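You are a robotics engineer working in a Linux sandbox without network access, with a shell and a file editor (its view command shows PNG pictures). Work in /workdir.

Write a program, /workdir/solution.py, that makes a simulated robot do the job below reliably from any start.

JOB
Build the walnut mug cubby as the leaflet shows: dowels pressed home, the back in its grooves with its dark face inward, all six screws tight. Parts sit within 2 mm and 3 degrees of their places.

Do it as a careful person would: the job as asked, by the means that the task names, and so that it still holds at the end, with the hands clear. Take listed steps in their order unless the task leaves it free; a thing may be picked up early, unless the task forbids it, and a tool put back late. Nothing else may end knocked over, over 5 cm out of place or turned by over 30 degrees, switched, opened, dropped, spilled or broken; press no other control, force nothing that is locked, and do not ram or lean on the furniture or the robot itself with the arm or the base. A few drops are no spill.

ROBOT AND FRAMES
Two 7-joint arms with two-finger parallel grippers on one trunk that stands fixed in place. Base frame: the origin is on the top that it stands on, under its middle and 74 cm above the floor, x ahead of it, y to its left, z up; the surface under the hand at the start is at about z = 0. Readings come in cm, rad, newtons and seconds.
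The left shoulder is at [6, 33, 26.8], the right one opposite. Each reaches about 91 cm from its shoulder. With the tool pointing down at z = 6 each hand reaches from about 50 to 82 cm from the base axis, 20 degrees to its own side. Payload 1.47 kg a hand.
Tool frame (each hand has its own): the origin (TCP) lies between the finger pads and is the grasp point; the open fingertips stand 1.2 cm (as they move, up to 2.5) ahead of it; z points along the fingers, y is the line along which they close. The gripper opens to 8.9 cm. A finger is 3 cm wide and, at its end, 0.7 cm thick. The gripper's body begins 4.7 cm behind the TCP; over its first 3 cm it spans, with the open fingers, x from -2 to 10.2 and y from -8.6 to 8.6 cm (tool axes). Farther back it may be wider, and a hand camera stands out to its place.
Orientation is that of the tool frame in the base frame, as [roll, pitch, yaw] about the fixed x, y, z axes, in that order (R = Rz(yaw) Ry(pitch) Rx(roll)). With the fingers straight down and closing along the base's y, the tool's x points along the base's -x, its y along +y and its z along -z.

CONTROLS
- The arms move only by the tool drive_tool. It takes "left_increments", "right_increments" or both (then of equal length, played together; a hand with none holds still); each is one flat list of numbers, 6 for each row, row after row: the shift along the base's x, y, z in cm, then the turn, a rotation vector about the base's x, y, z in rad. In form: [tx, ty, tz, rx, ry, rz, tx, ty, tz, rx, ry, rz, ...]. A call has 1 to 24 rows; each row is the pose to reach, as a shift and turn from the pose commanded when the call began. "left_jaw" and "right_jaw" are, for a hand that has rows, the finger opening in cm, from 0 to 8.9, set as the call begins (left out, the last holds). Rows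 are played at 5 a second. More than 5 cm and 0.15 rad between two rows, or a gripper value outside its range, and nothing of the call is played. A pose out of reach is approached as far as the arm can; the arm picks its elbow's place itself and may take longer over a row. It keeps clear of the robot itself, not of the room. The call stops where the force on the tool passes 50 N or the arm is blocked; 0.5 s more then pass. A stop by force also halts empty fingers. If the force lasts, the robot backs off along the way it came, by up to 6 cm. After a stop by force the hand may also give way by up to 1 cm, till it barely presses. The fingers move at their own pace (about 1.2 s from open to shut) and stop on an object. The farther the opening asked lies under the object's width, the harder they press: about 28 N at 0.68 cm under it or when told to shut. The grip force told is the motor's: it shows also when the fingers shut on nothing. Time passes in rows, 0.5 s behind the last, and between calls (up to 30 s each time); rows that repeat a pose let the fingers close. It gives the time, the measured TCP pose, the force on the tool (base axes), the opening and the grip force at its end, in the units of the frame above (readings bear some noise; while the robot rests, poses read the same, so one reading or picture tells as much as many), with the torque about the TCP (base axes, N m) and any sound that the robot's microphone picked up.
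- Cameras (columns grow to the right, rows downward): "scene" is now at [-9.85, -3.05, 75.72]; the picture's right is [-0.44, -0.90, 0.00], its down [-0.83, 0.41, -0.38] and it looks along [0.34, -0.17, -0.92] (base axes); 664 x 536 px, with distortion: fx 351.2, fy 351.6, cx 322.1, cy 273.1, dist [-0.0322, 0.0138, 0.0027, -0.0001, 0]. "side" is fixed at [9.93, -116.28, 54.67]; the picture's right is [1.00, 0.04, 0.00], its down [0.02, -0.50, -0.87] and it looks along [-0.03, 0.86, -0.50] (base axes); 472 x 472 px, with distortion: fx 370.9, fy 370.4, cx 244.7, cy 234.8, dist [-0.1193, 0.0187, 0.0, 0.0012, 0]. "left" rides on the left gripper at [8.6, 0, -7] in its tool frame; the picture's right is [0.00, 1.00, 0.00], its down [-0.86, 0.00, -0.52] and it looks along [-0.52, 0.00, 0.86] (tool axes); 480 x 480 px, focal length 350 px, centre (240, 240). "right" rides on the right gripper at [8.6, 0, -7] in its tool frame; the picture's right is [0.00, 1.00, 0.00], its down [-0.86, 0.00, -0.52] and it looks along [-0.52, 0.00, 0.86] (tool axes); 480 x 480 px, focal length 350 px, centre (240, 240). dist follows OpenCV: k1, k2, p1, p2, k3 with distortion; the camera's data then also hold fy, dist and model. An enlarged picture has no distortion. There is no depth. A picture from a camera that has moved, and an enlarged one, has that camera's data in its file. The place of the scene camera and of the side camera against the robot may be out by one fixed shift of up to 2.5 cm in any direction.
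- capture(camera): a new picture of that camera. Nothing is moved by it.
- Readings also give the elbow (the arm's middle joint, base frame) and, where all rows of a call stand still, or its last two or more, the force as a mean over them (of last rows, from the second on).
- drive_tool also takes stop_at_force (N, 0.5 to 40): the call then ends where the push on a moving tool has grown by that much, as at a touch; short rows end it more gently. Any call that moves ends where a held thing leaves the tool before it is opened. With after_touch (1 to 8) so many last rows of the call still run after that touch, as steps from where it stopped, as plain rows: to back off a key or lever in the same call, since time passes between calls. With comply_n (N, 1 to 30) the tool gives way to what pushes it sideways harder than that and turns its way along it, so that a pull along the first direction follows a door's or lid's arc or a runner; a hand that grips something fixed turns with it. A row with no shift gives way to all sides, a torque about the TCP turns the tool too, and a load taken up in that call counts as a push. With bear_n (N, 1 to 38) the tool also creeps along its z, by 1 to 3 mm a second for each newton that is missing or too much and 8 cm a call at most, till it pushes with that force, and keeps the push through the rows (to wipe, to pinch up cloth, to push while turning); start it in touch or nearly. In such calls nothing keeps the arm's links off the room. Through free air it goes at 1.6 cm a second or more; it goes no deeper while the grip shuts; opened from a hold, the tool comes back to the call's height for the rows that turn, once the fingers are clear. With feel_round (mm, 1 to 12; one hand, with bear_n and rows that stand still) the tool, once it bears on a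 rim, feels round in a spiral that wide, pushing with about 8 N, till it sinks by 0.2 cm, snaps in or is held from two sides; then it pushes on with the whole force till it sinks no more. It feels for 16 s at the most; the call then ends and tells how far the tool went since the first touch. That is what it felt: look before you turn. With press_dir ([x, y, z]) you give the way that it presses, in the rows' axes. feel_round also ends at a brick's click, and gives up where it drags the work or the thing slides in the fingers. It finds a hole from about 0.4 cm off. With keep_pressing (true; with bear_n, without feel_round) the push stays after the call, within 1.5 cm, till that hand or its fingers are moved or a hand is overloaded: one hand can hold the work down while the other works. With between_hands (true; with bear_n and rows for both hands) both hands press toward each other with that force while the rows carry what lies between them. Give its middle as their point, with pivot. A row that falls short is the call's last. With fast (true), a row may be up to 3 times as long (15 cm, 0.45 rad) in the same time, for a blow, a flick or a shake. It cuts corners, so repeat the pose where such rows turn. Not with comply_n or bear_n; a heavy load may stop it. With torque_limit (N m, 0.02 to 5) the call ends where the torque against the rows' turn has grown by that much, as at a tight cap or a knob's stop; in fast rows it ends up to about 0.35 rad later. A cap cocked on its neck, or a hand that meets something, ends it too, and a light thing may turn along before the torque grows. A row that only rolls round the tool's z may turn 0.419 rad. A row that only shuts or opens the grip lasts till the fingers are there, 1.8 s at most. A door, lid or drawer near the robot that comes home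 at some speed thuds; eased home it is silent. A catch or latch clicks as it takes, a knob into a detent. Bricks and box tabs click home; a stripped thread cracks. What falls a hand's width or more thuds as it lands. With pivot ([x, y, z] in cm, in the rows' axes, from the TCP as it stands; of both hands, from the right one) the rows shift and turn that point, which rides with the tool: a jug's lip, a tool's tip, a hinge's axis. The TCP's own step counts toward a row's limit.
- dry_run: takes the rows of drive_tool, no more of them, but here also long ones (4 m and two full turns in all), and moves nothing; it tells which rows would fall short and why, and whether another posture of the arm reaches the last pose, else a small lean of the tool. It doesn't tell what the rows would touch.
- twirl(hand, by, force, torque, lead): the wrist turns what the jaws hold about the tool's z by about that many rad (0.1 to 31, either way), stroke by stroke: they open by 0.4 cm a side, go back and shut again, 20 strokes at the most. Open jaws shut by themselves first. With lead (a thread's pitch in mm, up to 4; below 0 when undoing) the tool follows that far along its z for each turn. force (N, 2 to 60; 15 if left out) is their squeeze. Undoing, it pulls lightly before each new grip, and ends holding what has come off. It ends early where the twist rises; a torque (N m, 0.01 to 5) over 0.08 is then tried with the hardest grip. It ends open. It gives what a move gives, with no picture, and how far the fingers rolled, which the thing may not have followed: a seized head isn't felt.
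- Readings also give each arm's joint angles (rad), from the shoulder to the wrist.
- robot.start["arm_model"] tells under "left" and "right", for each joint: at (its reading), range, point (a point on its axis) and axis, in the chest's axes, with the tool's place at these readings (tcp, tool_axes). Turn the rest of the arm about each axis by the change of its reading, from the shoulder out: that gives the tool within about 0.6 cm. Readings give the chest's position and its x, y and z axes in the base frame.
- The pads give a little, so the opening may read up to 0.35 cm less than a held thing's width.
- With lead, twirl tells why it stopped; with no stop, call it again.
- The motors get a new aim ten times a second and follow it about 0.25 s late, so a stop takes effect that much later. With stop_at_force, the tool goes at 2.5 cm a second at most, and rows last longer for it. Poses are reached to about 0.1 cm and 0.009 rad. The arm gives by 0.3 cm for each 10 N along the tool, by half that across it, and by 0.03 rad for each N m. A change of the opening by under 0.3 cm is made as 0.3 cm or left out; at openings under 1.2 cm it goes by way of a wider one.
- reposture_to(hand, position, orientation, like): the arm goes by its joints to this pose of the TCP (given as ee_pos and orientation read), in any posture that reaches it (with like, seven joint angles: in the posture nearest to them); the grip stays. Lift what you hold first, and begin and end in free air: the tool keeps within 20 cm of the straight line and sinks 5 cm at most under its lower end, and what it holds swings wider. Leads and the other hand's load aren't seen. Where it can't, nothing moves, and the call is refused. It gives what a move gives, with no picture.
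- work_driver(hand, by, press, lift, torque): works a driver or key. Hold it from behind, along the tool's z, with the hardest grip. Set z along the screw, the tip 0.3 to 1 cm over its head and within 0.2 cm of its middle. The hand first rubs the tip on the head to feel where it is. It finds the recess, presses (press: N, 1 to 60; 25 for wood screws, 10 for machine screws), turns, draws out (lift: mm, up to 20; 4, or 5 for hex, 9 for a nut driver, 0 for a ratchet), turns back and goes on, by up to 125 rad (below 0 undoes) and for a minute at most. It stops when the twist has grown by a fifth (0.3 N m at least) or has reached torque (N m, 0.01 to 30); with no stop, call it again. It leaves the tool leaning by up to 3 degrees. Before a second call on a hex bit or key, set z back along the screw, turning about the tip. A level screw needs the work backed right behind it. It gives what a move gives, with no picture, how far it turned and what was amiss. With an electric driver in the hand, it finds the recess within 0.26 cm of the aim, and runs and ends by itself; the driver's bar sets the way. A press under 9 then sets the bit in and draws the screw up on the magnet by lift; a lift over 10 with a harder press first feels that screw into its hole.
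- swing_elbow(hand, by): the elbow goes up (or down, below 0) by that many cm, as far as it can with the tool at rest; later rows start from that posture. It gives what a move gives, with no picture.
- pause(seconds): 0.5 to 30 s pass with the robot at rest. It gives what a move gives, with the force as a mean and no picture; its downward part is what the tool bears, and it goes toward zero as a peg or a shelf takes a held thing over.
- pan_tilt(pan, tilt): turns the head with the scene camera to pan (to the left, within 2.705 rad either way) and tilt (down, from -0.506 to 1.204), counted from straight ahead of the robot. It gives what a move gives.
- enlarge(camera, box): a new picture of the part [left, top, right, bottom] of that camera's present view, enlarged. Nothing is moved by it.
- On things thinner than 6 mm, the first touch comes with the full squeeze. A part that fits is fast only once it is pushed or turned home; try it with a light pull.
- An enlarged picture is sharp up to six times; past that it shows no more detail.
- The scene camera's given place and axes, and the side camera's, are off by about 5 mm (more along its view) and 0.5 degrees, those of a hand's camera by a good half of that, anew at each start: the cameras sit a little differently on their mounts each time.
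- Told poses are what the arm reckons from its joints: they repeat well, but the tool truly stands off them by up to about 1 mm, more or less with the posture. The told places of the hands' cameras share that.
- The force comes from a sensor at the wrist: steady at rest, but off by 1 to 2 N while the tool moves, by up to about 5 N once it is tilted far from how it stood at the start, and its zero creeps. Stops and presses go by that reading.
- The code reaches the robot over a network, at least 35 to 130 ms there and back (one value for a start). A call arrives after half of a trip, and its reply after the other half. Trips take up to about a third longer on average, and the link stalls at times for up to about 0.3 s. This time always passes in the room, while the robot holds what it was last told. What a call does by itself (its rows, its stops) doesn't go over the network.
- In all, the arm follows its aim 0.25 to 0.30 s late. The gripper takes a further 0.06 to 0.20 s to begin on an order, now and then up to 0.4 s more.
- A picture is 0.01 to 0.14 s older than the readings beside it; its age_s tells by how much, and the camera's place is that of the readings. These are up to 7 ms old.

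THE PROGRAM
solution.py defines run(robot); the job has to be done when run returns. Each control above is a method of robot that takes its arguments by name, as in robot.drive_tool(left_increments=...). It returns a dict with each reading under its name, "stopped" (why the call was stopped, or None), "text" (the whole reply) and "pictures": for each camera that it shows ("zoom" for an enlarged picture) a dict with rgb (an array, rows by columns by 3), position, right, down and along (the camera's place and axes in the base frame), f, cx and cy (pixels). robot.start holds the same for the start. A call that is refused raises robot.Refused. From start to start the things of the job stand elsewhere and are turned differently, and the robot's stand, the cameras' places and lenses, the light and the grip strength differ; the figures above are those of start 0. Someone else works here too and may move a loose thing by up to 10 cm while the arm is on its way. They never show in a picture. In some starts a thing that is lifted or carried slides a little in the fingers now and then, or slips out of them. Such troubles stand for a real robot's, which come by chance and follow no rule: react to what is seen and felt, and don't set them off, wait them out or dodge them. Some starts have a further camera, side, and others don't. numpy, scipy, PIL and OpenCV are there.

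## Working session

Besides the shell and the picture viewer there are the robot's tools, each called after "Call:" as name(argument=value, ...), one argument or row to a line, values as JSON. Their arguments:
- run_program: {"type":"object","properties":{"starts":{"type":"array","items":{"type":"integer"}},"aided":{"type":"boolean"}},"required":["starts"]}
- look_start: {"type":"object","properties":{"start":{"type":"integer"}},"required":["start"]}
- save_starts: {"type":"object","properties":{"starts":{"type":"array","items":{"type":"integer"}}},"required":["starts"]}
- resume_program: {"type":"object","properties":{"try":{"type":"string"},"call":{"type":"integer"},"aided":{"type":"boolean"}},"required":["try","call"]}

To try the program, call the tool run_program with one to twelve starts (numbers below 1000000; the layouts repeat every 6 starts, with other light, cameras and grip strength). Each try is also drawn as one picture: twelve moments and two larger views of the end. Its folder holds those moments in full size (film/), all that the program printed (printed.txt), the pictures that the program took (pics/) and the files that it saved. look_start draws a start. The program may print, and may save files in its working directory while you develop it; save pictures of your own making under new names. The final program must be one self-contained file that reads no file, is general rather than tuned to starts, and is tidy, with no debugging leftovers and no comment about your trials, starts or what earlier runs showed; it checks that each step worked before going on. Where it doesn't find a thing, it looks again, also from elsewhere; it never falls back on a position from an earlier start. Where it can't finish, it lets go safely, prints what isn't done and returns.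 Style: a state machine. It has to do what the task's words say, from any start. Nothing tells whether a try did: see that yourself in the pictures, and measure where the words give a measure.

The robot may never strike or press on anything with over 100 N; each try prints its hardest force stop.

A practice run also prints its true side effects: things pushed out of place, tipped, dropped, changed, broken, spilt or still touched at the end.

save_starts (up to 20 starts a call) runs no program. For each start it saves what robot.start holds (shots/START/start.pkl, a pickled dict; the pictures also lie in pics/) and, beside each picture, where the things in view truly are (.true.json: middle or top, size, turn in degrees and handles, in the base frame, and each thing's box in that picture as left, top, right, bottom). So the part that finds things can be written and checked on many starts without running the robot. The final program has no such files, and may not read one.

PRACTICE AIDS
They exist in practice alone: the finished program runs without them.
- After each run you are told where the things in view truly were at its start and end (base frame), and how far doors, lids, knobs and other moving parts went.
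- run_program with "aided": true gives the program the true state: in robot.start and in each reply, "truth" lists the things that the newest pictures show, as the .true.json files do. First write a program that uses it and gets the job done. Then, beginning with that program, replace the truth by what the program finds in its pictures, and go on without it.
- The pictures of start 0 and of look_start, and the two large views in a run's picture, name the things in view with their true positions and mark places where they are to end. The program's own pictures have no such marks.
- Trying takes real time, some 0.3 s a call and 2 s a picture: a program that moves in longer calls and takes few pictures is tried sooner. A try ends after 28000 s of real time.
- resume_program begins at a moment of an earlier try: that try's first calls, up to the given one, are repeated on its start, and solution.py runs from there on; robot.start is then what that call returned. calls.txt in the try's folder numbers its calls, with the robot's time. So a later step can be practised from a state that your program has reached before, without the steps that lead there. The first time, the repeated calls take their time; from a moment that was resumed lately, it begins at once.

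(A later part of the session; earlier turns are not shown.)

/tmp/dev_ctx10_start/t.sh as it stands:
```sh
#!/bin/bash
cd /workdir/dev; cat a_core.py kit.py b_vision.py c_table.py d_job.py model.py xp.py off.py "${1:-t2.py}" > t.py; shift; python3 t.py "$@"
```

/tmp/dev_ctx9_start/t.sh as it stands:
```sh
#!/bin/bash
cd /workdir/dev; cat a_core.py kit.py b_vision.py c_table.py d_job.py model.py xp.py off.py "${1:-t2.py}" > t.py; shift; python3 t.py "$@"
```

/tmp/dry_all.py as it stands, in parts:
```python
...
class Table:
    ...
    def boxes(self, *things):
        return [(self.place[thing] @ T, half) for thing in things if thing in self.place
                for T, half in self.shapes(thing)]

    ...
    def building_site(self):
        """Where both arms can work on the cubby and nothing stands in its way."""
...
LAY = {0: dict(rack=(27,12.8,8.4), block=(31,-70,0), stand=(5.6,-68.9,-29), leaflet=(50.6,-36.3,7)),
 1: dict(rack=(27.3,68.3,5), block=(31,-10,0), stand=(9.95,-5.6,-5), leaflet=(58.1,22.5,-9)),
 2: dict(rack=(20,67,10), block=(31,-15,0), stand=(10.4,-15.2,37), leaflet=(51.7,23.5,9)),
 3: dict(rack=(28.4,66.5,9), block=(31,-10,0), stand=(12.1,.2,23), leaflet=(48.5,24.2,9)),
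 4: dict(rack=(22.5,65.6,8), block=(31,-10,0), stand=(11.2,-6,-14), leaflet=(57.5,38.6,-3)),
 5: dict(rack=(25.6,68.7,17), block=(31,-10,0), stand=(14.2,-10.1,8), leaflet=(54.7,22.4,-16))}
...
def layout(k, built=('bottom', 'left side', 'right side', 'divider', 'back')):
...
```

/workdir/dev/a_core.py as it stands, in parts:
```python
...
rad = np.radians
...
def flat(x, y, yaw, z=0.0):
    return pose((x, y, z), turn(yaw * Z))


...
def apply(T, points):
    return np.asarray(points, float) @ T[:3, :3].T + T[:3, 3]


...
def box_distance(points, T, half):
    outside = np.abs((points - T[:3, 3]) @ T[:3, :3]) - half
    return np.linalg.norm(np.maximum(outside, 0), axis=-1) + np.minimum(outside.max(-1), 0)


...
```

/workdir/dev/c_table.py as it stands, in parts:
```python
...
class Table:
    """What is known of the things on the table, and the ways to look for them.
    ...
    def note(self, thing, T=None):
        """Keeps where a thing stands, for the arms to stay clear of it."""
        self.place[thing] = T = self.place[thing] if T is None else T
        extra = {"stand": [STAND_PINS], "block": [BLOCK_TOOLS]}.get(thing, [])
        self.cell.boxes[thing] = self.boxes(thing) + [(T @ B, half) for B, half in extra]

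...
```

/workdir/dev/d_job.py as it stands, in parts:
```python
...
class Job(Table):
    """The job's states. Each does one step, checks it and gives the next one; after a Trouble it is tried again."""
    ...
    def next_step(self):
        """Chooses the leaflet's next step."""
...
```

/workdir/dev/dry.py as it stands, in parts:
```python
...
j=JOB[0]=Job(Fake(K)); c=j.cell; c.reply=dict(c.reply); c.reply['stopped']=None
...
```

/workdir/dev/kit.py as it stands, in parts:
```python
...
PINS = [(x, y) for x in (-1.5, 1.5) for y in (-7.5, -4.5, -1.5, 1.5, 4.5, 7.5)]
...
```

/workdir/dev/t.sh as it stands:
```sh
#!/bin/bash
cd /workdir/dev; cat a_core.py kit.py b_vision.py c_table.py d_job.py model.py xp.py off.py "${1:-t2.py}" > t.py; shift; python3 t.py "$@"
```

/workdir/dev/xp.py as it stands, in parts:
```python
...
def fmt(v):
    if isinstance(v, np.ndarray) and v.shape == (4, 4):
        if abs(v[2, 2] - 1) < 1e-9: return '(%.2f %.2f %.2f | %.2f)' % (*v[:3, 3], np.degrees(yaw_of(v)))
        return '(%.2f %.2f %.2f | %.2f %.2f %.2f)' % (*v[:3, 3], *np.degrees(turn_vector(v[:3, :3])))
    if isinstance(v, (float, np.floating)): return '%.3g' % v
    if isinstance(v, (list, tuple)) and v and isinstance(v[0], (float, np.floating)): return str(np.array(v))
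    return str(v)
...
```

Call:
run_program(
  starts=[90,91,97,98,99,100,101,102,103,104,105,106],
)

```text
start 90: the program ran to its end; ended at 2289 s after 1185 calls; force stops 1, the hardest at 50 N; side effects: none; picture: runs/080_start90/film.png
truly, at the start (base frame, cm): cubby bottom middle [20.5, -34.8, 0.8], turned -89.0 degrees; cubby side middle [26.2, 17.7, 8.3], turned 8.0 degrees; cubby side middle [27.8, 6.8, 8.3], turned 8.0 degrees; cubby divider middle [27.0, 12.2, 7.7], turned 8.0 degrees; cubby back middle [28.6, 1.6, 10.5], turned 8.0 degrees; cubby top middle [25.4, 23.6, 8.3], turned 8.0 degrees; wooden dowel middle [8.0, -61.6, 3.0], turned -119.0 degrees; wooden dowel middle [6.5, -64.2, 3.0], turned -119.0 degrees; wooden dowel middle [2.1, -72.1, 3.0], turned -119.0 degrees; wooden dowel middle [0.6, -74.7, 3.0], turned -119.0 degrees; wood screw middle [10.6, -63.1, 2.3], turned -119.0 degrees; wood screw middle [9.2, -65.7, 2.3], turned -119.0 degrees; electric cross screwdriver middle [30.9, -74.3, 15.9], turned -90.0 degrees; cross screwdriver middle [31.0, -65.9, 10.1], turned -90.0 degrees; way bar (green end pushed in: it drives in; red: o middle [30.4, -74.3, 10.8], slid to 0.5 (shut -0.5, open 0.5); tool block middle [31.0, -70.0, 3.5], turned -90.0 degrees
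truly, at the end (base frame, cm): cubby bottom middle [27.3, -23.6, 0.8], turned -92.0 degrees; cubby side middle [28.0, -7.4, 10.8], turned 97.0 degrees; cubby side middle [26.6, -39.8, 10.8], turned -102.0 degrees; cubby divider middle [26.6, -23.6, 10.8], turned -102.0 degrees; cubby back middle [33.9, -23.8, 10.7], turned -92.0 degrees; cubby top middle [27.3, -23.6, 20.7], turned -92.0 degrees; wood screw middle [30.1, -39.9, 19.7], turned -17.0 degrees; wood screw middle [22.5, -23.4, 19.7], turned 47.0 degrees; wood screw middle [21.8, -39.6, 19.7], turned -129.0 degrees; wood screw middle [36.9, -44.2, 0.3], turned 26.0 degrees; cross screwdriver middle [31.0, -65.9, 10.1], turned -90.0 degrees; leaflet middle [50.6, -36.3, 13.3], turned -83.0 degrees
truly, parts that move: way bar (green end pushed in: it drives in; red: o slides from -5 (shut) to 5 (open) mm: 5 at the start, 5 to 5 on the way, 5 at the end; electric cross screwdriver shaft turns from 0 (shut) to 360 (open) degrees: -1048.8 at the start, -22074.5 to -1048.8 on the way, -22074.5 at the end
lift_board: what the right hand held has slipped out
drive_screw: what the right hand held has slipped out
Not done: 0 dowels and 1 screws; boards not in place: none.

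start 91: the program ran to its end; ended at 2230 s after 1175 calls; force stops 0; side effects: none; picture: runs/080_start91/film.png
truly, at the start (base frame, cm): cubby bottom middle [22.3, 27.4, 0.8], turned -90.0 degrees; cubby side middle [26.8, 73.3, 8.3], turned 5.0 degrees; cubby side middle [27.8, 62.3, 8.3], turned 5.0 degrees; cubby divider middle [27.3, 67.8, 7.7], turned 5.0 degrees; cubby back middle [28.3, 57.1, 10.5], turned 5.0 degrees; cubby top middle [26.2, 79.2, 8.3], turned 5.0 degrees; wooden dowel middle [8.8, -1.0, 3.0], turned -95.0 degrees; wooden dowel middle [8.1, -9.9, 3.0], turned -95.0 degrees; wooden dowel middle [7.8, -12.9, 3.0], turned -95.0 degrees; wooden dowel middle [11.3, -7.2, 3.0], turned -95.0 degrees; cross screwdriver middle [31.0, -5.9, 10.1], turned -90.0 degrees; electric cross screwdriver middle [30.9, -14.3, 15.9], turned -90.0 degrees; way bar (green end pushed in: it drives in; red: o middle [30.4, -14.3, 10.8], slid to 0.5 (shut -0.5, open 0.5); electric cross screwdriver shaft middle [31.0, -14.3, 5.5], turned to -0.0 degrees (shut 0.0, open 360.0); tool block middle [31.0, -10.0, 3.5], turned -90.0 degrees; board holder middle [27.3, 68.3, 2.0], turned -85.0 degrees
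truly, at the end (base frame, cm): cubby bottom middle [27.3, 23.8, 0.8], turned -88.0 degrees; cubby side middle [26.8, 40.0, 10.8], turned 96.0 degrees; cubby side middle [27.8, 7.6, 10.8], turned -92.0 degrees; cubby divider middle [26.6, 23.8, 10.8], turned -91.0 degrees; cubby back middle [33.9, 24.0, 10.7], turned -88.0 degrees; cubby top middle [27.3, 23.8, 20.7], turned -88.0 degrees; wooden dowel middle [30.3, 40.1, 2.0], turned -82.0 degrees; wooden dowel middle [22.5, 23.7, 2.0], turned -27.0 degrees; wooden dowel middle [30.8, 23.9, 2.0], turned -114.0 degrees
truly, parts that move: way bar (green end pushed in: it drives in; red: o slides from -5 (shut) to 5 (open) mm: 5 at the start, 5 to 5 on the way, 5 at the end; electric cross screwdriver shaft turns from 0 (shut) to 360 (open) degrees: -0 at the start, -24464.1 to -0 on the way, -24464.1 at the end
The cubby is built.

start 97: the program ran to its end; ended at 2276 s after 1195 calls; force stops 0; side effects: none; picture: runs/080_start97/film.png
truly, at the start (base frame, cm): cubby bottom middle [22.3, 27.4, 0.8], turned -90.0 degrees; cubby side middle [26.8, 73.3, 8.3], turned 5.0 degrees; cubby side middle [27.8, 62.3, 8.3], turned 5.0 degrees; cubby divider middle [27.3, 67.8, 7.7], turned 5.0 degrees; cubby back middle [28.3, 57.1, 10.5], turned 5.0 degrees; cubby top middle [26.2, 79.2, 8.3], turned 5.0 degrees; wooden dowel middle [8.1, -9.9, 3.0], turned -95.0 degrees; wooden dowel middle [7.8, -12.9, 3.0], turned -95.0 degrees; wooden dowel middle [11.6, -4.2, 3.0], turned -95.0 degrees; wooden dowel middle [11.3, -7.2, 3.0], turned -95.0 degrees; cross screwdriver middle [31.0, -5.9, 10.1], turned -90.0 degrees; electric cross screwdriver middle [30.9, -14.3, 15.9], turned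 -90.0 degrees; way bar (green end pushed in: it drives in; red: o middle [30.4, -14.3, 10.8], slid to 0.5 (shut -0.5, open 0.5); board holder middle [27.3, 68.3, 2.0], turned -85.0 degrees; tool block middle [31.0, -10.0, 3.5], turned -90.0 degrees; leaflet middle [58.1, 22.5, 13.3], turned -99.0 degrees
truly, at the end (base frame, cm): cubby bottom middle [27.4, 24.0, 0.8], turned -87.0 degrees; cubby side middle [26.5, 40.2, 10.8], turned -75.0 degrees; cubby side middle [28.4, 7.9, 10.8], turned -108.0 degrees; cubby divider middle [26.8, 24.0, 10.8], turned -116.0 degrees; cubby back middle [34.0, 24.4, 10.7], turned -87.0 degrees; cubby top middle [27.5, 24.0, 20.7], turned -87.0 degrees
truly, parts that move: way bar (green end pushed in: it drives in; red: o slides from -5 (shut) to 5 (open) mm: 5 at the start, 5 to 5 on the way, 5 at the end; electric cross screwdriver shaft turns from 0 (shut) to 360 (open) degrees: -1.5 at the start, -23325.9 to -1.5 on the way, -23325.8 at the end
lift_board: what the left hand held has slipped out
The cubby is built.

start 98: the program ran to its end; ended at 2426 s after 1335 calls; force stops 0; side effects: none; picture: runs/080_start98/film.png
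truly, at the start (base frame, cm): cubby bottom middle [24.1, 23.8, 0.8], turned -78.0 degrees; cubby side middle [19.7, 73.4, 8.3], turned 7.0 degrees; cubby side middle [21.0, 62.5, 8.3], turned 7.0 degrees; cubby divider middle [20.3, 67.9, 7.7], turned 7.0 degrees; cubby back middle [21.6, 57.3, 10.5], turned 7.0 degrees; cubby top middle [19.0, 79.4, 8.3], turned 7.0 degrees; wooden dowel middle [4.7, -10.1, 3.0], turned -53.0 degrees; wooden dowel middle [6.5, -12.5, 3.0], turned -53.0 degrees; wooden dowel middle [11.9, -19.7, 3.0], turned -53.0 degrees; wooden dowel middle [13.7, -22.1, 3.0], turned -53.0 degrees; wooden dowel middle [10.7, -13.1, 3.0], turned -53.0 degrees; wooden dowel middle [12.5, -15.5, 3.0], turned -53.0 degrees; cross screwdriver middle [31.0, -10.9, 10.1], turned -90.0 degrees; electric cross screwdriver middle [30.9, -19.3, 15.9], turned -90.0 degrees; board holder middle [20.3, 68.4, 2.0], turned -83.0 degrees; way bar (green end pushed in: it drives in; red: o middle [30.4, -19.3, 10.8], slid to 0.5 (shut -0.5, open 0.5)
truly, at the end (base frame, cm): cubby bottom middle [27.7, 24.8, 0.8], turned -84.0 degrees; cubby side middle [26.0, 40.9, 10.8], turned 93.0 degrees; cubby side middle [29.5, 8.7, 10.8], turned 78.0 degrees; cubby divider middle [27.1, 24.7, 10.8], turned -56.0 degrees; cubby back middle [34.3, 25.5, 10.7], turned -84.0 degrees; cubby top middle [27.8, 24.8, 20.7], turned -84.0 degrees
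truly, parts that move: way bar (green end pushed in: it drives in; red: o slides from -5 (shut) to 5 (open) mm: 5 at the start, 5 to 5 on the way, 5 at the end; electric cross screwdriver shaft turns from 0 (shut) to 360 (open) degrees: -770.1 at the start, -23634.3 to -770.1 on the way, -23634.3 at the end
lift_board: what the left hand held has slipped out
The cubby is built.

start 99: the program ran to its end; ended at 2268 s after 1180 calls; force stops 0; side effects: none; picture: runs/080_start99/film.png
truly, at the start (base frame, cm): cubby bottom middle [21.6, 31.3, 0.8], turned -94.0 degrees; cubby side middle [27.6, 71.5, 8.3], turned 9.0 degrees; cubby side middle [29.3, 60.6, 8.3], turned 9.0 degrees; cubby divider middle [28.5, 66.1, 7.7], turned 9.0 degrees; cubby back middle [30.1, 55.4, 10.5], turned 9.0 degrees; cubby top middle [26.7, 77.4, 8.3], turned 9.0 degrees; wooden dowel middle [12.5, -4.5, 3.0], turned -67.0 degrees; wooden dowel middle [13.7, -7.3, 3.0], turned -67.0 degrees; wooden dowel middle [14.1, -0.6, 3.0], turned -67.0 degrees; cross screwdriver middle [31.0, -5.9, 10.1], turned -90.0 degrees; electric cross screwdriver middle [30.9, -14.3, 15.9], turned -90.0 degrees; leaflet middle [48.5, 24.2, 13.3], turned -81.0 degrees; way bar (green end pushed in: it drives in; red: o middle [30.4, -14.3, 10.8], slid to 0.5 (shut -0.5, open 0.5); tool block middle [31.0, -10.0, 3.5], turned -90.0 degrees; board holder middle [28.4, 66.5, 2.0], turned -81.0 degrees; screw stand middle [12.1, 0.2, 1.6], turned -67.0 degrees
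truly, at the end (base frame, cm): cubby bottom middle [26.5, 25.7, 0.8], turned -86.0 degrees; cubby side middle [25.4, 41.8, 10.8], turned -84.0 degrees; cubby side middle [27.5, 9.5, 10.8], turned 103.0 degrees; cubby divider middle [25.8, 25.6, 10.8], turned -158.0 degrees; cubby back middle [33.0, 26.1, 10.7], turned -86.0 degrees; cubby top middle [26.4, 25.7, 20.7], turned -86.0 degrees
truly, parts that move: way bar (green end pushed in: it drives in; red: o slides from -5 (shut) to 5 (open) mm: 5 at the start, 5 to 5 on the way, 5 at the end; electric cross screwdriver shaft turns from 0 (shut) to 360 (open) degrees: 0 at the start, -26193.6 to 0 on the way, -26193.6 at the end
The cubby is built.

start 100: the program ran to its end; ended at 2317 s after 1197 calls; force stops 0; side effects: none; picture: runs/080_start100/film.png
truly, at the start (base frame, cm): cubby bottom middle [23.8, 29.5, 0.8], turned -89.0 degrees; cubby side middle [21.8, 70.6, 8.3], turned 8.0 degrees; cubby side middle [23.3, 59.7, 8.3], turned 8.0 degrees; cubby divider middle [22.5, 65.1, 7.7], turned 8.0 degrees; cubby back middle [24.0, 54.4, 10.5], turned 8.0 degrees; cubby top middle [21.0, 76.5, 8.3], turned 8.0 degrees; cross screwdriver middle [31.0, -5.9, 10.1], turned -90.0 degrees; electric cross screwdriver middle [30.9, -14.3, 15.9], turned -90.0 degrees; way bar (green end pushed in: it drives in; red: o middle [30.4, -14.3, 10.8], slid to 0.5 (shut -0.5, open 0.5); tool block middle [31.0, -10.0, 3.5], turned -90.0 degrees; board holder middle [22.5, 65.6, 2.0], turned -82.0 degrees; leaflet middle [57.6, 38.8, 13.3], turned -92.0 degrees
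truly, at the end (base frame, cm): cubby bottom middle [28.3, 23.5, 0.8], turned -89.0 degrees; cubby side middle [28.2, 39.7, 10.8], turned 104.0 degrees; cubby side middle [28.5, 7.3, 10.8], turned -113.0 degrees; cubby divider middle [27.7, 23.5, 10.8], turned -111.0 degrees; cubby back middle [34.9, 23.6, 10.7], turned -89.0 degrees; cubby top middle [28.4, 23.6, 20.7], turned -89.0 degrees
truly, parts that move: way bar (green end pushed in: it drives in; red: o slides from -5 (shut) to 5 (open) mm: 5 at the start, 5 to 5 on the way, 5 at the end; electric cross screwdriver shaft turns from 0 (shut) to 360 (open) degrees: -0.9 at the start, -24831.6 to -0.9 on the way, -24831.6 at the end
The cubby is built.

start 101: the program ran to its end; ended at 2245 s after 1143 calls; force stops 2, the hardest at 50 N; side effects: none; picture: runs/080_start101/film.png
truly, at the start (base frame, cm): cubby bottom middle [21.4, 25.7, 0.8], turned -96.0 degrees; cubby side middle [24.2, 73.5, 8.3], turned 17.0 degrees; cubby side middle [27.4, 63.0, 8.3], turned 17.0 degrees; cubby divider middle [25.8, 68.2, 7.7], turned 17.0 degrees; cubby back middle [28.9, 57.9, 10.5], turned 17.0 degrees; cubby top middle [22.5, 79.3, 8.3], turned 17.0 degrees; wooden dowel middle [11.6, -2.9, 3.0], turned -82.0 degrees; wooden dowel middle [12.0, -5.9, 3.0], turned -82.0 degrees; wooden dowel middle [13.3, -14.8, 3.0], turned -82.0 degrees; wooden dowel middle [13.8, -17.8, 3.0], turned -82.0 degrees; wooden dowel middle [15.4, -8.4, 3.0], turned -82.0 degrees; wooden dowel middle [15.9, -11.4, 3.0], turned -82.0 degrees; cross screwdriver middle [31.0, -5.9, 10.1], turned -90.0 degrees; electric cross screwdriver middle [30.9, -14.3, 15.9], turned -90.0 degrees; way bar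 (green end pushed in: it drives in; red: o middle [30.4, -14.3, 10.8], slid to 0.5 (shut -0.5, open 0.5); tool block middle [31.0, -10.0, 3.5], turned -90.0 degrees
truly, at the end (base frame, cm): cubby bottom middle [27.8, 24.4, 0.8], turned -85.0 degrees; cubby side middle [26.3, 40.5, 10.8], turned 105.0 degrees; cubby side middle [29.3, 8.2, 10.8], turned -96.0 degrees; cubby divider middle [27.1, 24.3, 10.8], turned -157.0 degrees; cubby back middle [34.3, 24.9, 10.7], turned -85.0 degrees; cubby top middle [27.8, 24.4, 20.7], turned -85.0 degrees; wooden dowel middle [21.5, 40.0, 2.0], turned 29.0 degrees; wooden dowel middle [29.8, 40.8, 2.0], turned 6.0 degrees; wooden dowel middle [23.0, 23.9, 2.0], turned -24.0 degrees; wooden dowel middle [31.3, 24.7, 2.0], turned -26.0 degrees; wooden dowel middle [24.5, 7.8, 2.0], turned -24.0 degrees; wooden dowel middle [32.8, 8.6, 2.0], turned -51.0 degrees
truly, parts that move: way bar (green end pushed in: it drives in; red: o slides from -5 (shut) to 5 (open) mm: 5 at the start, 5 to 5 on the way, 5 at the end; electric cross screwdriver shaft turns from 0 (shut) to 360 (open) degrees: -0 at the start, -23791.9 to -0 on the way, -23791.9 at the end
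press_dowel: the left hand was stopped: stopped in row 1 (left hand): the force on the tool passed its limit at 50 N (the readings are from after the stop); the commanded pose is now the measured one
The cubby is built.

start 102: the program ran to its end; ended at 2409 s after 1210 calls; force stops 0; side effects: none; picture: runs/080_start102/film.png
truly, at the start (base frame, cm): cubby bottom middle [20.5, -34.8, 0.8], turned -89.0 degrees; cubby side middle [26.2, 17.7, 8.3], turned 8.0 degrees; cubby side middle [27.8, 6.8, 8.3], turned 8.0 degrees; cubby divider middle [27.0, 12.3, 7.7], turned 8.0 degrees; cubby back middle [28.6, 1.6, 10.5], turned 8.0 degrees; cubby top middle [25.4, 23.6, 8.3], turned 8.0 degrees; wooden dowel middle [8.0, -61.6, 3.0], turned -119.0 degrees; wooden dowel middle [6.5, -64.2, 3.0], turned -119.0 degrees; wooden dowel middle [2.1, -72.1, 3.0], turned -119.0 degrees; wooden dowel middle [0.6, -74.7, 3.0], turned -119.0 degrees; wood screw middle [10.6, -63.1, 2.3], turned -119.0 degrees; wood screw middle [9.2, -65.7, 2.3], turned -119.0 degrees; wooden dowel middle [7.7, -68.3, 3.0], turned -119.0 degrees; wooden dowel middle [6.2, -70.9, 3.0], turned -119.0 degrees; electric cross screwdriver middle [30.9, -74.3, 15.9], turned -90.0 degrees; cross screwdriver middle [31.0, -65.9, 10.1], turned -90.0 degrees
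truly, at the end (base frame, cm): cubby bottom middle [27.2, -23.0, 0.8], turned -95.0 degrees; cubby side middle [28.5, -6.8, 10.8], turned -96.0 degrees; cubby side middle [26.0, -39.1, 10.8], turned -142.0 degrees; cubby divider middle [26.6, -22.9, 10.8], turned 118.0 degrees; cubby back middle [33.8, -23.5, 10.7], turned -95.0 degrees; cubby top middle [27.2, -23.0, 20.7], turned -95.0 degrees; wooden dowel middle [23.7, -6.5, 2.0], turned -37.0 degrees; wooden dowel middle [32.0, -7.1, 2.0], turned 28.0 degrees; wood screw middle [22.4, -22.6, 19.7], turned 95.0 degrees; wooden dowel middle [22.4, -22.6, 2.0], turned 22.0 degrees; wooden dowel middle [30.7, -23.3, 2.0], turned 55.0 degrees; wood screw middle [21.2, -38.8, 19.7], turned 2.0 degrees; wooden dowel middle [21.2, -38.8, 2.0], turned -36.0 degrees; wooden dowel middle [29.4, -39.4, 2.0], turned -8.0 degrees; wood screw middle [29.4, -39.4, 19.7], turned -14.0 degrees; wood screw middle [30.7, -23.3, 19.7], turned -26.0 degrees
truly, parts that move: way bar (green end pushed in: it drives in; red: o slides from -5 (shut) to 5 (open) mm: 5 at the start, 5 to 5 on the way, 5 at the end; electric cross screwdriver shaft turns from 0 (shut) to 360 (open) degrees: -0 at the start, -25923.2 to 1.3 on the way, -25923.2 at the end
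The cubby is built.

start 103: the program ran to its end; ended at 2353 s after 1204 calls; force stops 0; side effects: none; picture: runs/080_start103/film.png
truly, at the start (base frame, cm): cubby bottom middle [22.3, 27.4, 0.8], turned -90.0 degrees; cubby side middle [26.8, 73.3, 8.3], turned 5.0 degrees; cubby side middle [27.8, 62.3, 8.3], turned 5.0 degrees; cubby divider middle [27.3, 67.8, 7.7], turned 5.0 degrees; cubby back middle [28.3, 57.1, 10.5], turned 5.0 degrees; cubby top middle [26.2, 79.2, 8.3], turned 5.0 degrees; wooden dowel middle [9.1, 2.0, 3.0], turned -95.0 degrees; wooden dowel middle [8.8, -1.0, 3.0], turned -95.0 degrees; wooden dowel middle [8.1, -9.9, 3.0], turned -95.0 degrees; wooden dowel middle [7.8, -12.9, 3.0], turned -95.0 degrees; wooden dowel middle [11.6, -4.2, 3.0], turned -95.0 degrees; wooden dowel middle [11.3, -7.2, 3.0], turned -95.0 degrees; cross screwdriver middle [31.0, -5.9, 10.1], turned -90.0 degrees; electric cross screwdriver middle [30.9, -14.3, 15.9], turned -90.0 degrees; board holder middle [27.3, 68.3, 2.0], turned -85.0 degrees; way bar (green end pushed in: it drives in; red: o middle [30.4, -14.3, 10.8], slid to 0.5 (shut -0.5, open 0.5)
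truly, at the end (base frame, cm): cubby bottom middle [27.9, 23.5, 0.8], turned -87.0 degrees; cubby side middle [27.2, 39.7, 10.8], turned 96.0 degrees; cubby side middle [28.6, 7.3, 10.8], turned -90.0 degrees; cubby divider middle [27.3, 23.5, 10.8], turned -136.0 degrees; cubby back middle [34.5, 23.8, 10.7], turned -87.0 degrees; cubby top middle [27.9, 23.6, 20.7], turned -87.0 degrees; wooden dowel middle [22.4, 39.5, 2.0], turned -61.0 degrees; wooden dowel middle [30.7, 39.9, 2.0], turned -86.0 degrees; wooden dowel middle [23.1, 23.3, 2.0], turned -33.0 degrees; wooden dowel middle [31.4, 23.7, 2.0], turned -118.0 degrees; wooden dowel middle [23.8, 7.1, 2.0], turned -27.0 degrees; wooden dowel middle [32.1, 7.5, 2.0], turned -59.0 degrees
truly, parts that move: way bar (green end pushed in: it drives in; red: o slides from -5 (shut) to 5 (open) mm: 5 at the start, 5 to 5 on the way, 5 at the end; electric cross screwdriver shaft turns from 0 (shut) to 360 (open) degrees: -1115.1 at the start, -26056.8 to -1115.1 on the way, -26056.7 at the end
The cubby is built.

start 104: the program ran to its end; ended at 2291 s after 1212 calls; force stops 0; side effects: none; picture: runs/080_start104/film.png
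truly, at the start (base frame, cm): cubby bottom middle [24.1, 23.8, 0.8], turned -78.0 degrees; cubby side middle [19.7, 73.4, 8.3], turned 7.0 degrees; cubby side middle [21.0, 62.5, 8.3], turned 7.0 degrees; cubby divider middle [20.3, 67.9, 7.7], turned 7.0 degrees; cubby back middle [21.6, 57.3, 10.5], turned 7.0 degrees; cubby top middle [19.0, 79.4, 8.3], turned 7.0 degrees; wooden dowel middle [4.7, -10.1, 3.0], turned -53.0 degrees; wooden dowel middle [6.5, -12.5, 3.0], turned -53.0 degrees; wood screw middle [8.3, -14.9, 2.3], turned -53.0 degrees; wood screw middle [10.1, -17.3, 2.3], turned -53.0 degrees; wooden dowel middle [11.9, -19.7, 3.0], turned -53.0 degrees; wooden dowel middle [13.7, -22.1, 3.0], turned -53.0 degrees; wood screw middle [9.0, -10.7, 2.3], turned -53.0 degrees; wooden dowel middle [10.7, -13.1, 3.0], turned -53.0 degrees; wooden dowel middle [12.5, -15.5, 3.0], turned -53.0 degrees; wood screw middle [14.3, -17.9, 2.3], turned -53.0 degrees
truly, at the end (base frame, cm): cubby bottom middle [28.3, 24.5, 0.8], turned -84.0 degrees; cubby side middle [26.5, 40.6, 10.8], turned 90.0 degrees; cubby side middle [30.1, 8.4, 10.8], turned -94.0 degrees; cubby divider middle [27.7, 24.4, 10.8], turned -108.0 degrees; cubby back middle [34.9, 25.2, 10.7], turned -84.0 degrees; cubby top middle [28.3, 24.5, 20.7], turned -84.0 degrees; wooden dowel middle [21.7, 40.0, 2.0], turned 39.0 degrees; wooden dowel middle [29.9, 41.0, 2.0], turned 33.0 degrees; wood screw middle [29.9, 41.0, 19.7], turned -12.0 degrees; wood screw middle [33.6, 8.8, 19.7], turned 101.0 degrees; wooden dowel middle [23.5, 23.9, 2.0], turned -115.0 degrees; wooden dowel middle [31.8, 24.9, 2.0], turned -115.0 degrees; wood screw middle [21.7, 40.0, 19.7], turned 61.0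 degrees; wooden dowel middle [25.4, 7.9, 2.0], turned -51.0 degrees; wooden dowel middle [33.6, 8.8, 2.0], turned -50.0 degrees; wood screw middle [23.5, 24.0, 19.7], turned 83.0 degrees
lift_board: what the left hand held has slipped out
The cubby is built.

start 105: the program ran to its end; ended at 2195 s after 1207 calls; force stops 0; side effects: none; picture: runs/080_start105/film.png
truly, at the start (base frame, cm): cubby bottom middle [21.6, 31.3, 0.8], turned -94.0 degrees; cubby side middle [27.6, 71.5, 8.3], turned 9.0 degrees; cubby side middle [29.3, 60.6, 8.3], turned 9.0 degrees; cubby divider middle [28.5, 66.1, 7.7], turned 9.0 degrees; cubby back middle [30.1, 55.4, 10.5], turned 9.0 degrees; cubby top middle [26.7, 77.4, 8.3], turned 9.0 degrees; cross screwdriver middle [31.0, -5.9, 10.1], turned -90.0 degrees; electric cross screwdriver middle [30.9, -14.3, 15.9], turned -90.0 degrees; leaflet middle [48.5, 24.2, 13.3], turned -81.0 degrees; way bar (green end pushed in: it drives in; red: o middle [30.4, -14.3, 10.8], slid to 0.5 (shut -0.5, open 0.5); tool block middle [31.0, -10.0, 3.5], turned -90.0 degrees; electric cross screwdriver shaft middle [31.0, -14.3, 5.5], turned to -0.0 degrees (shut 0.0, open 360.0); board holder middle [28.4, 66.5, 2.0], turned -81.0 degrees; screw stand middle [12.1, 0.2, 1.6], turned -67.0 degrees
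truly, at the end (base frame, cm): cubby bottom middle [26.7, 25.2, 0.8], turned -87.0 degrees; cubby side middle [26.0, 41.4, 10.8], turned -79.0 degrees; cubby side middle [27.5, 9.0, 10.8], turned -98.0 degrees; cubby divider middle [26.1, 25.1, 10.8], turned 144.0 degrees; cubby back middle [33.3, 25.5, 10.7], turned -87.0 degrees; cubby top middle [26.7, 25.2, 20.7], turned -87.0 degrees
truly, parts that move: way bar (green end pushed in: it drives in; red: o slides from -5 (shut) to 5 (open) mm: 5 at the start, 5 to 5 on the way, 5 at the end; electric cross screwdriver shaft turns from 0 (shut) to 360 (open) degrees: -0 at the start, -24660.4 to -0 on the way, -24660.4 at the end
The cubby is built.

start 106: the program ran to its end; ended at 2208 s after 1176 calls; force stops 0; side effects: none; picture: runs/080_start106/film.png
truly, at the start (base frame, cm): cubby bottom middle [23.8, 29.5, 0.8], turned -89.0 degrees; cubby side middle [21.8, 70.6, 8.3], turned 8.0 degrees; cubby side middle [23.3, 59.7, 8.3], turned 8.0 degrees; cubby divider middle [22.5, 65.1, 7.7], turned 8.0 degrees; cubby back middle [24.0, 54.4, 10.5], turned 8.0 degrees; cubby top middle [21.0, 76.5, 8.3], turned 8.0 degrees; wooden dowel middle [11.6, 1.7, 3.0], turned -104.0 degrees; wooden dowel middle [10.8, -1.3, 3.0], turned -104.0 degrees; wood screw middle [10.1, -4.2, 2.3], turned -104.0 degrees; wood screw middle [9.4, -7.1, 2.3], turned -104.0 degrees; wooden dowel middle [8.6, -10.0, 3.0], turned -104.0 degrees; wooden dowel middle [7.8, -12.9, 3.0], turned -104.0 degrees; wood screw middle [14.5, 0.9, 2.3], turned -104.0 degrees; wood screw middle [13.8, -2.0, 2.3], turned -104.0 degrees; wooden dowel middle [13.0, -4.9, 3.0], turned -104.0 degrees; wooden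 dowel middle [12.2, -7.8, 3.0], turned -104.0 degrees
truly, at the end (base frame, cm): cubby bottom middle [28.2, 23.9, 0.8], turned -88.0 degrees; cubby side middle [27.6, 40.0, 10.8], turned 67.0 degrees; cubby side middle [28.8, 7.7, 10.8], turned -98.0 degrees; cubby divider middle [27.5, 23.8, 10.8], turned -113.0 degrees; cubby back middle [34.7, 24.1, 10.7], turned -88.0 degrees; cubby top middle [28.1, 23.8, 20.7], turned -88.0 degrees; wooden dowel middle [22.8, 39.9, 2.0], turned -56.0 degrees; wooden dowel middle [31.1, 40.2, 2.0], turned -87.0 degrees; wood screw middle [31.1, 40.2, 19.7], turned -147.0 degrees; wood screw middle [22.8, 39.9, 19.7], turned -8.0 degrees; wooden dowel middle [23.4, 23.7, 2.0], turned -24.0 degrees; wooden dowel middle [31.7, 24.0, 2.0], turned -122.0 degrees; wood screw middle [23.4, 23.7, 19.7], turned 34.0 degrees; wood screw middle [24.0, 7.5, 19.7], turned 69.0 degrees; wooden dowel middle [24.0, 7.5, 2.0], turned -31.0 degrees; wooden dowel middle [32.3, 7.8, 2.0], turned -57.0 degrees
The cubby is built.
```

```bash
cd /workdir/dev; for s in 90 97 98 104; do grep -B3 -A2 "TROUBLE" /workdir/runs/080_start$s/log.txt | cut -c1-170; echo; done; grep -B14 -A12 TROUBLE /workdir/runs/080_start101/log.txt | cut -c1-200
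```

```text
[391 644] at board [0.04  0.104 0.323]
[392 646] STATE lift_board right side [  3.5 -16.2   1.6] real 650
[393 646] STOP drive_tool stopped in row 6 (right hand): the held thing left the tool; the commanded pose is now the measured one [ 0.4  0.1 -0.7] [-0.7 -0.7 -0.2]
[393 647] TROUBLE lift_board what the right hand held has slipped out stopped in row 6 (right hand): the held thing left the tool; the commanded pose is now the measured 
[393 647] STATE trace_lost right side [  3.5 -16.2   1.6] real 652
[394 648] STATE fetch_board right side [  3.5 -16.2   1.6] real 653
--
[1180 2279] STATE drive_screw top [ 3.5  0.  21.5] real 2570
[1182 2282] SOUND None thud
[1182 2282] STOP drive_tool stopped in row 18 (right hand): the held thing left the tool; the commanded pose is now the measured one [0.4 0.5 0.2] [ 0.6 -0.9  0. ]
[1182 2286] TROUBLE drive_screw what the right hand held has slipped out stopped in row 18 (right hand): the held thing left the tool; the commanded pose is now the measu
[1182 2286] STATE trace_lost top [ 3.5  0.  21.5] real 2576
[1183 2286] SOUND None thud

[547 904] at board [-0.014 -0.066 -0.002]
[548 906] STATE lift_board divider [3.5 0.  1.6] real 946
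[550 908] STOP drive_tool stopped in row 7 (left hand): the held thing left the tool; the commanded pose is now the measured one [0.4 0.6 0. ] [-0.2  0.1  0. ]
[550 909] TROUBLE lift_board what the left hand held has slipped out stopped in row 7 (left hand): the held thing left the tool; the commanded pose is now the measured on
[550 909] STATE trace_lost divider [3.5 0.  1.6] real 951
[551 910] STATE fetch_board divider [3.5 0.  1.6] real 953

[503 758] at board [-0.027  0.033  0.357]
[504 759] STATE lift_board right side [  3.5 -16.2   1.6] real 776
[505 759] STOP drive_tool stopped in row 6 (left hand): the held thing left the tool; the commanded pose is now the measured one [ 0.1 -0.3 -0.5] [ 0.1 -0.2 -0.2]
[505 760] TROUBLE lift_board what the left hand held has slipped out stopped in row 6 (left hand): the held thing left the tool; the commanded pose is now the measured on
[505 760] STATE trace_lost right side [  3.5 -16.2   1.6] real 777
[506 762] STATE fetch_board right side [  3.5 -16.2   1.6] real 778

[414 655] at board [-0.05   0.046  0.351]
[415 656] STATE lift_board right side [  3.5 -16.2   1.6] real 637
[416 656] STOP drive_tool stopped in row 6 (left hand): the held thing left the tool; the commanded pose is now the measured one [-0.2  0.1  0.4] [0.9 0.  0.5]
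[416 658] TROUBLE lift_board what the left hand held has slipped out stopped in row 6 (left hand): the held thing left the tool; the commanded pose is now the measured on
[416 658] STATE trace_lost right side [  3.5 -16.2   1.6] real 640
[417 659] STATE fetch_board right side [  3.5 -16.2   1.6] real 640

[508 864] track cubby [0.086 0.013 0.026] share 0.851 [0.819 1.   ] doubt [0.01  0.022 0.001]
[511 870] face -0.04
[515 873]    miss [-0.021 -0.009  0.   ]
[516 875] probe [0. 0.] [-0.001 -0.018] 0.35
[517 878] pushed 0.87
[519 880] STATE press_dowel divider [3.5 0.  1.6] real 904
[523 886]    press [-2.3 -0.5 13.6] height 0.156 None
[524 887]    press [-0.2  0.9 16. ] height -0.0642 None
[525 888]    press [ 0.2  0.1 18.4] height -0.234 None
[526 889]    press [ 0.4 -2.2 21.4] height -0.304 None
[527 890]    press [-4.4  0.  29.4] height -0.354 None
[528 891]    press [-0.5 -0.7 28.8] height -0.334 None
[528 891] pressed -0.334 [-0.5 -0.7 28.8] None
[529 891] STOP drive_tool stopped in row 1 (left hand): the force on the tool passed its limit at 50 N (the readings are from after the stop); the commanded pose is now the measured one [-0.4 -0.5  1.
[529 892] TROUBLE press_dowel the left hand was stopped: stopped in row 1 (left hand): the force on the tool passed its limit at 50 N (the readings are from after the stop); the commanded pose is now 
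[529 892] STATE press_dowel divider [3.5 0.  1.6] real 916
[532 894] track cubby [-0.226  0.165  0.189] share 0.84 [0.836 0.688] doubt [0.01  0.029 0.001]
[536 900]    press [-2.1  1.9 15.3] height -0.134 None
[537 902]    press [-2.4  0.1 24.9] height -0.194 None
[538 902] STOP drive_tool stopped in row 2 (left hand): the force on the tool passed its limit at 50 N (the readings are from after the stop); the commanded pose is now the measured one [0.4 0.6 2. ] 
[538 903]    press [0.5 0.9 2.1] height -0.144 stopped in row 2 (left hand): the force on the tool passed its limit at 50 N (the readings are from after the stop); the commanded pose is now the measur
[538 903] pressed -0.144 [0.5 0.9 2.1] stopped in row 2 (left hand): the force on the tool passed its limit at 50 N (the readings are from after the stop); the commanded pose is now the measured one
[539 904] STATE fetch_board divider [3.5 0.  1.6] real 931
[547 915] track rack [-0.028 -0.031 -0.025] share 0.867 [0.849] doubt [0.034 0.016 0.001]
[551 920] track rack [ 0.051  0.044 -0.043] share 0.705 [0.622] doubt [0.013 0.008 0.001]
[551 920] in rack divider 0 [0.011 0.038 0.012 0.005 0.    0.001] 0.898 [0.024 0.04  0.034 0.004 0.002 0.002]
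[553 924] at board [-0.062  0.018  0.008]
```

View /workdir/runs/080_start90/film.png

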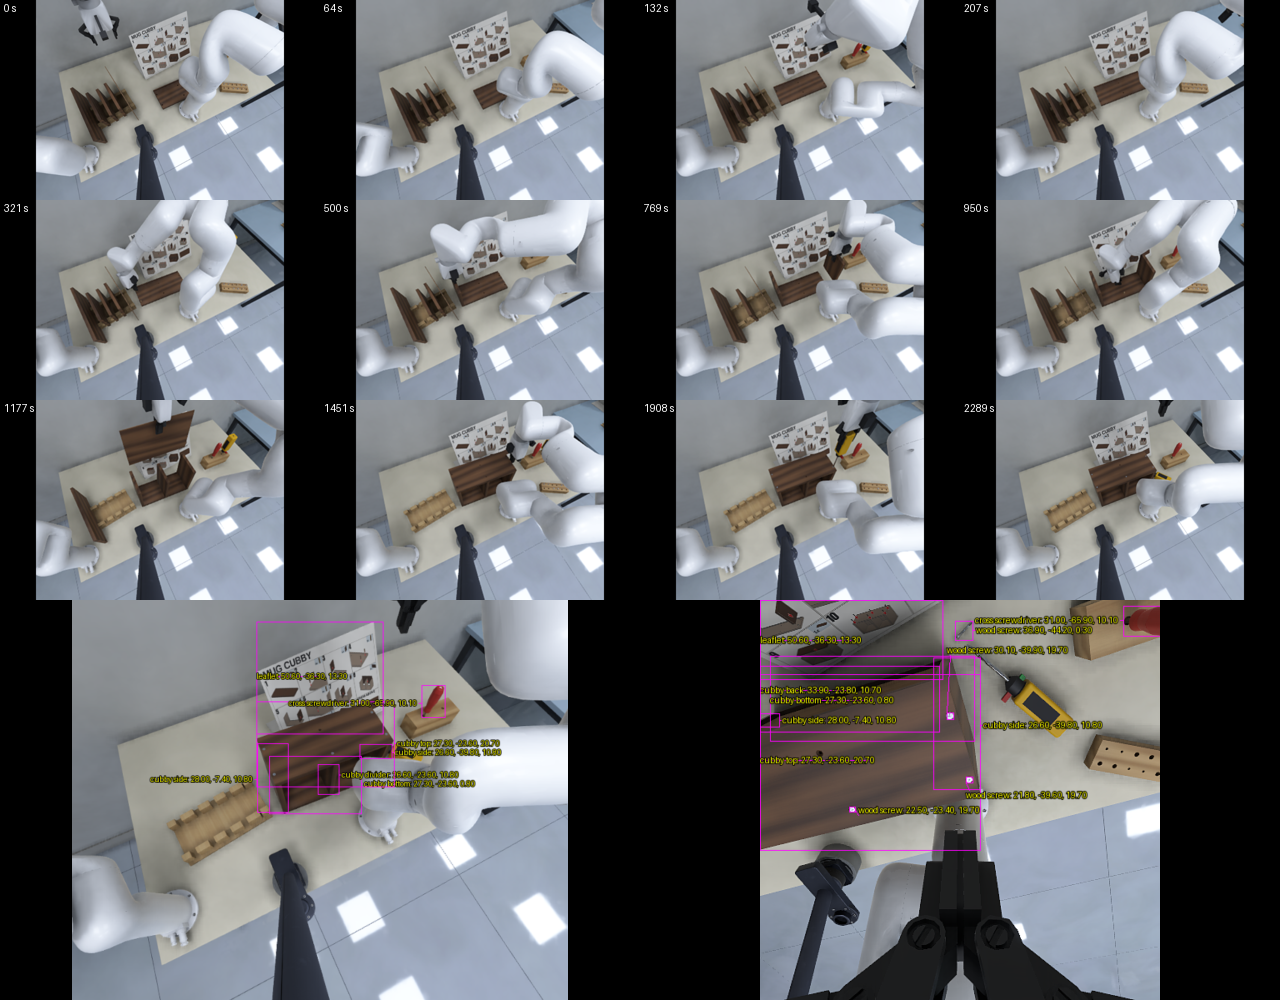

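```bash
cd /workdir/dev; cat > hook_rand.py <<'EOF'
SEED=int(os.environ['SEED']); rng=np.random.default_rng(SEED); U=rng.uniform
SH=-60 if K==0 else 0
def rim(h): return np.array([(x,y,1) for x in np.linspace(-h[0],h[0],9) for y in np.linspace(-h[1],h[1],9)])
while True:
    L=dict(rack=(U(19,30),U(64,74)+SH,U(0,20)), stand=(U(5,15),U(-16,1)+SH,U(-42,42)), leaflet=(U(47,59),U(21,39)+SH,U(-17,17)),
           block=(31,rng.choice([-10,-10,-15])+SH,0))
    BOT=flat(U(19,26),U(23,33)+SH,rad(U(-13,13)))
    H=dict(rack=(16,14.5,5),stand=(3,9,5),leaflet=(9.65,21,5),block=(3.5,9.5,5),bot=(7.5,17,5),mast=(7,5,5),l=(6.5,6.5,5),r=(6.5,6.5,5))
    P={k:flat(v[0],v[1],rad(v[2])) for k,v in L.items()}; P.update(bot=BOT,mast=flat(0,0,0),l=flat(6,33,0),r=flat(6,-33,0))
    if all(box_distance(apply(P[a],rim(H[a])),P[b],np.array(H[b])).min()>1.0 for a in P for b in P if a!=b): break
print('layout',{k:np.round(v,1).tolist() for k,v in L.items()},fmt(BOT))
DX,DY,DA=U(-.8,.8),U(-.8,.8),U(-2.5,2.5)
_search=Table.search
def search2(s,thing,views,near=None,within=0):
    if thing=='cubby': s.note('cubby',BOT); return True
    return _search(s,thing,views)
Table.search=search2
_cal=Job.calibrate
def calibrate(s):
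    _cal(s); o=rng.permutation(12); s.screws=[PINS[k] for k in o[:6]]; s.dowels=[PINS[k] for k in o[6:]]
    return s.next_step()
Job.calibrate=calibrate; j.pending=j.calibrate
EOF
cat > mc.sh <<'EOF'
#!/bin/bash
# mc.sh FROM TO : dry runs on random layouts (odd seeds: before the right arm)
cd /workdir/dev; cat a_core.py kit.py b_vision.py c_table.py d_job.py model.py xp.py off.py dry.py > /tmp/dry_mc.py; mkdir -p /tmp/mc
for s in "$@"; do echo $s; done | OMP_NUM_THREADS=1 OPENBLAS_NUM_THREADS=1 xargs -P 2 -I{} sh -c 'HOOK=hook_rand.py SEED={} python3 /tmp/dry_mc.py $(( 1 - {} % 2 )) 0 0 0 > /tmp/mc/{}.txt 2>&1'
EOF
cat > mcs.sh <<'EOF'
#!/bin/bash
for s in "$@"; do f=/tmp/mc/$s.txt; [ -f $f ] || continue; echo "$s $(grep -c TROUBLE $f) $(grep -h 'built\|Not done\|Error' $f | cut -c1-60) | $(grep -h '^layout [0-9]' $f | sed 's/.*cpu//; s/np.float64//g' | cut -c1-150) | $(grep -h TROUBLE $f | uniq -c | sed 's/  */ /g' | cut -c1-70 | tr '\n' ';')"; done
EOF
chmod +x mc.sh mcs.sh; (./mc.sh $(seq 1 40) > /dev/null 2>&1 &); sleep 560; ./mcs.sh $(seq 1 40)
```

```text
1 2 The cubby is built. |  150 {} |  2 TROUBLE set_dowel the right hand finds no free way None;
2 0 The cubby is built. |  87 {} | 
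3 0 The cubby is built. |  116 {'set_upright': ((0.9), 'right')} | 
4 0 The cubby is built. |  94 {} | 
5 0 The cubby is built. |  109 {} | 
6 0 The cubby is built. |  106 {} | 
7 7 Not done: 6 dowels and 6 screws; boards not in place: left s |  18 {} |  1 TROUBLE square_up the right hand can't reach its place None; 6 TROUBLE set_dowel the right hand can't reach its place None;
8 0 The cubby is built. |  95 {} | 
9 0 The cubby is built. |  113 {} | 
10 0 The cubby is built. |  119 {} | 
11 0  |  | 
12 0  |  | 
```

```bash
cd /workdir/dev; head -8 /tmp/mc/1.txt | cut -c1-220; head -6 /tmp/mc/7.txt | cut -c1-220; sleep 540; ./mcs.sh $(seq 11 40)
```

```text
layout {'rack': [27.0, 9.4, 5.5], 'stand': [6.6, -59.5, 1.3], 'leaflet': [48.4, -27.8, 9.4], 'block': [31, -70, 0]} (25.42 -36.60 0.00 | 0.74)
cubby (27.37 -25.19 0.00 | -4.29)
   left side (3.5, 16.2, 1.6) set_dowel: the right hand finds no free way
   TROUBLE set_dowel the right hand finds no free way None
   slow set_dowel left side 21
   left side (3.5, 16.2, 1.6) set_dowel: the right hand finds no free way
   TROUBLE set_dowel the right hand finds no free way None
   slow set_dowel left side 21
layout {'rack': [28.1, 5.5, 5.4], 'stand': [13.8, -67.3, 29.2], 'leaflet': [54.7, -25.6, -13.9], 'block': [31, -75, 0]} (22.79 -31.92 0.00 | 9.65)
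   None None square_up: the right hand can't reach its place
   TROUBLE square_up the right hand can't reach its place None
cubby (28.29 -23.83 0.00 | -6.20)
   left side (-4.8, 16.2, 1.6) set_dowel: the right hand can't reach its place
   TROUBLE set_dowel the right hand can't reach its place None
11 0 The cubby is built. |  119 {} | 
12 0 The cubby is built. |  109 {} | 
13 0 The cubby is built. |  109 {} | 
14 0 The cubby is built. |  98 {} | 
15 0 The cubby is built. |  112 {} | 
16 0 The cubby is built. |  126 {} | 
17 0 The cubby is built. |  137 {} | 
18 0 The cubby is built. |  118 {} | 
19 0 The cubby is built. |  118 {} | 
20 0 The cubby is built. |  124 {} | 
21 0  |  | 
22 0  |  | 
```

```bash
cd /workdir/dev; cat > t2.py <<'EOF'
LAY[0]=dict(rack=(28.1,5.5,5.4),stand=(13.8,-67.3,29.2),leaflet=(54.7,-25.6,-13.9),block=(31,-75,0))
j=layout(0,('bottom',))
print(fmt(j.building_site()))
others = j.boxes("rack", "block", "stand", "leaflet")
rim = np.array([(x, y, 1) for x in np.linspace(-7.5, 7.5, 5) for y in np.linspace(-17, 17, 9)])
for y in (22,24,26,27.5,29,31):
    T=flat(28.5,-y,rad(-4)); print(y,[round(box_distance(apply(T, rim), B, half).min(),1) for B, half in others][:9])
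EOF
./t.sh t2.py; sed -n 1,8p /tmp/mc/7.txt | cut -c1-200
```

```text
(28.50 -24.00 0.00 | -4.00)
22 [np.float64(0.2), np.float64(-0.2), np.float64(-0.3), np.float64(-0.0), np.float64(2.6), np.float64(8.1), np.float64(13.6), np.float64(19.6), np.float64(26.0)]
24 [np.float64(0.2), np.float64(0.0), np.float64(-0.1), np.float64(0.1), np.float64(4.6), np.float64(10.1), np.float64(15.6), np.float64(21.6), np.float64(24.0)]
26 [np.float64(0.2), np.float64(0.2), np.float64(0.7), np.float64(2.1), np.float64(6.6), np.float64(12.1), np.float64(17.6), np.float64(23.6), np.float64(22.0)]
27.5 [np.float64(0.6), np.float64(0.5), np.float64(2.2), np.float64(3.6), np.float64(8.1), np.float64(13.6), np.float64(19.1), np.float64(25.1), np.float64(20.5)]
29 [np.float64(2.0), np.float64(1.9), np.float64(3.7), np.float64(5.1), np.float64(9.6), np.float64(15.1), np.float64(20.6), np.float64(26.6), np.float64(19.0)]
31 [np.float64(3.9), np.float64(3.9), np.float64(5.7), np.float64(7.1), np.float64(11.6), np.float64(17.1), np.float64(22.6), np.float64(28.6), np.float64(17.0)]
layout {'rack': [28.1, 5.5, 5.4], 'stand': [13.8, -67.3, 29.2], 'leaflet': [54.7, -25.6, -13.9], 'block': [31, -75, 0]} (22.79 -31.92 0.00 | 9.65)
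   None None square_up: the right hand can't reach its place
   TROUBLE square_up the right hand can't reach its place None
cubby (28.29 -23.83 0.00 | -6.20)
   left side (-4.8, 16.2, 1.6) set_dowel: the right hand can't reach its place
   TROUBLE set_dowel the right hand can't reach its place None
   left side (-4.8, 16.2, 1.6) set_dowel: the right hand can't reach its place
   TROUBLE set_dowel the right hand can't reach its place None
```

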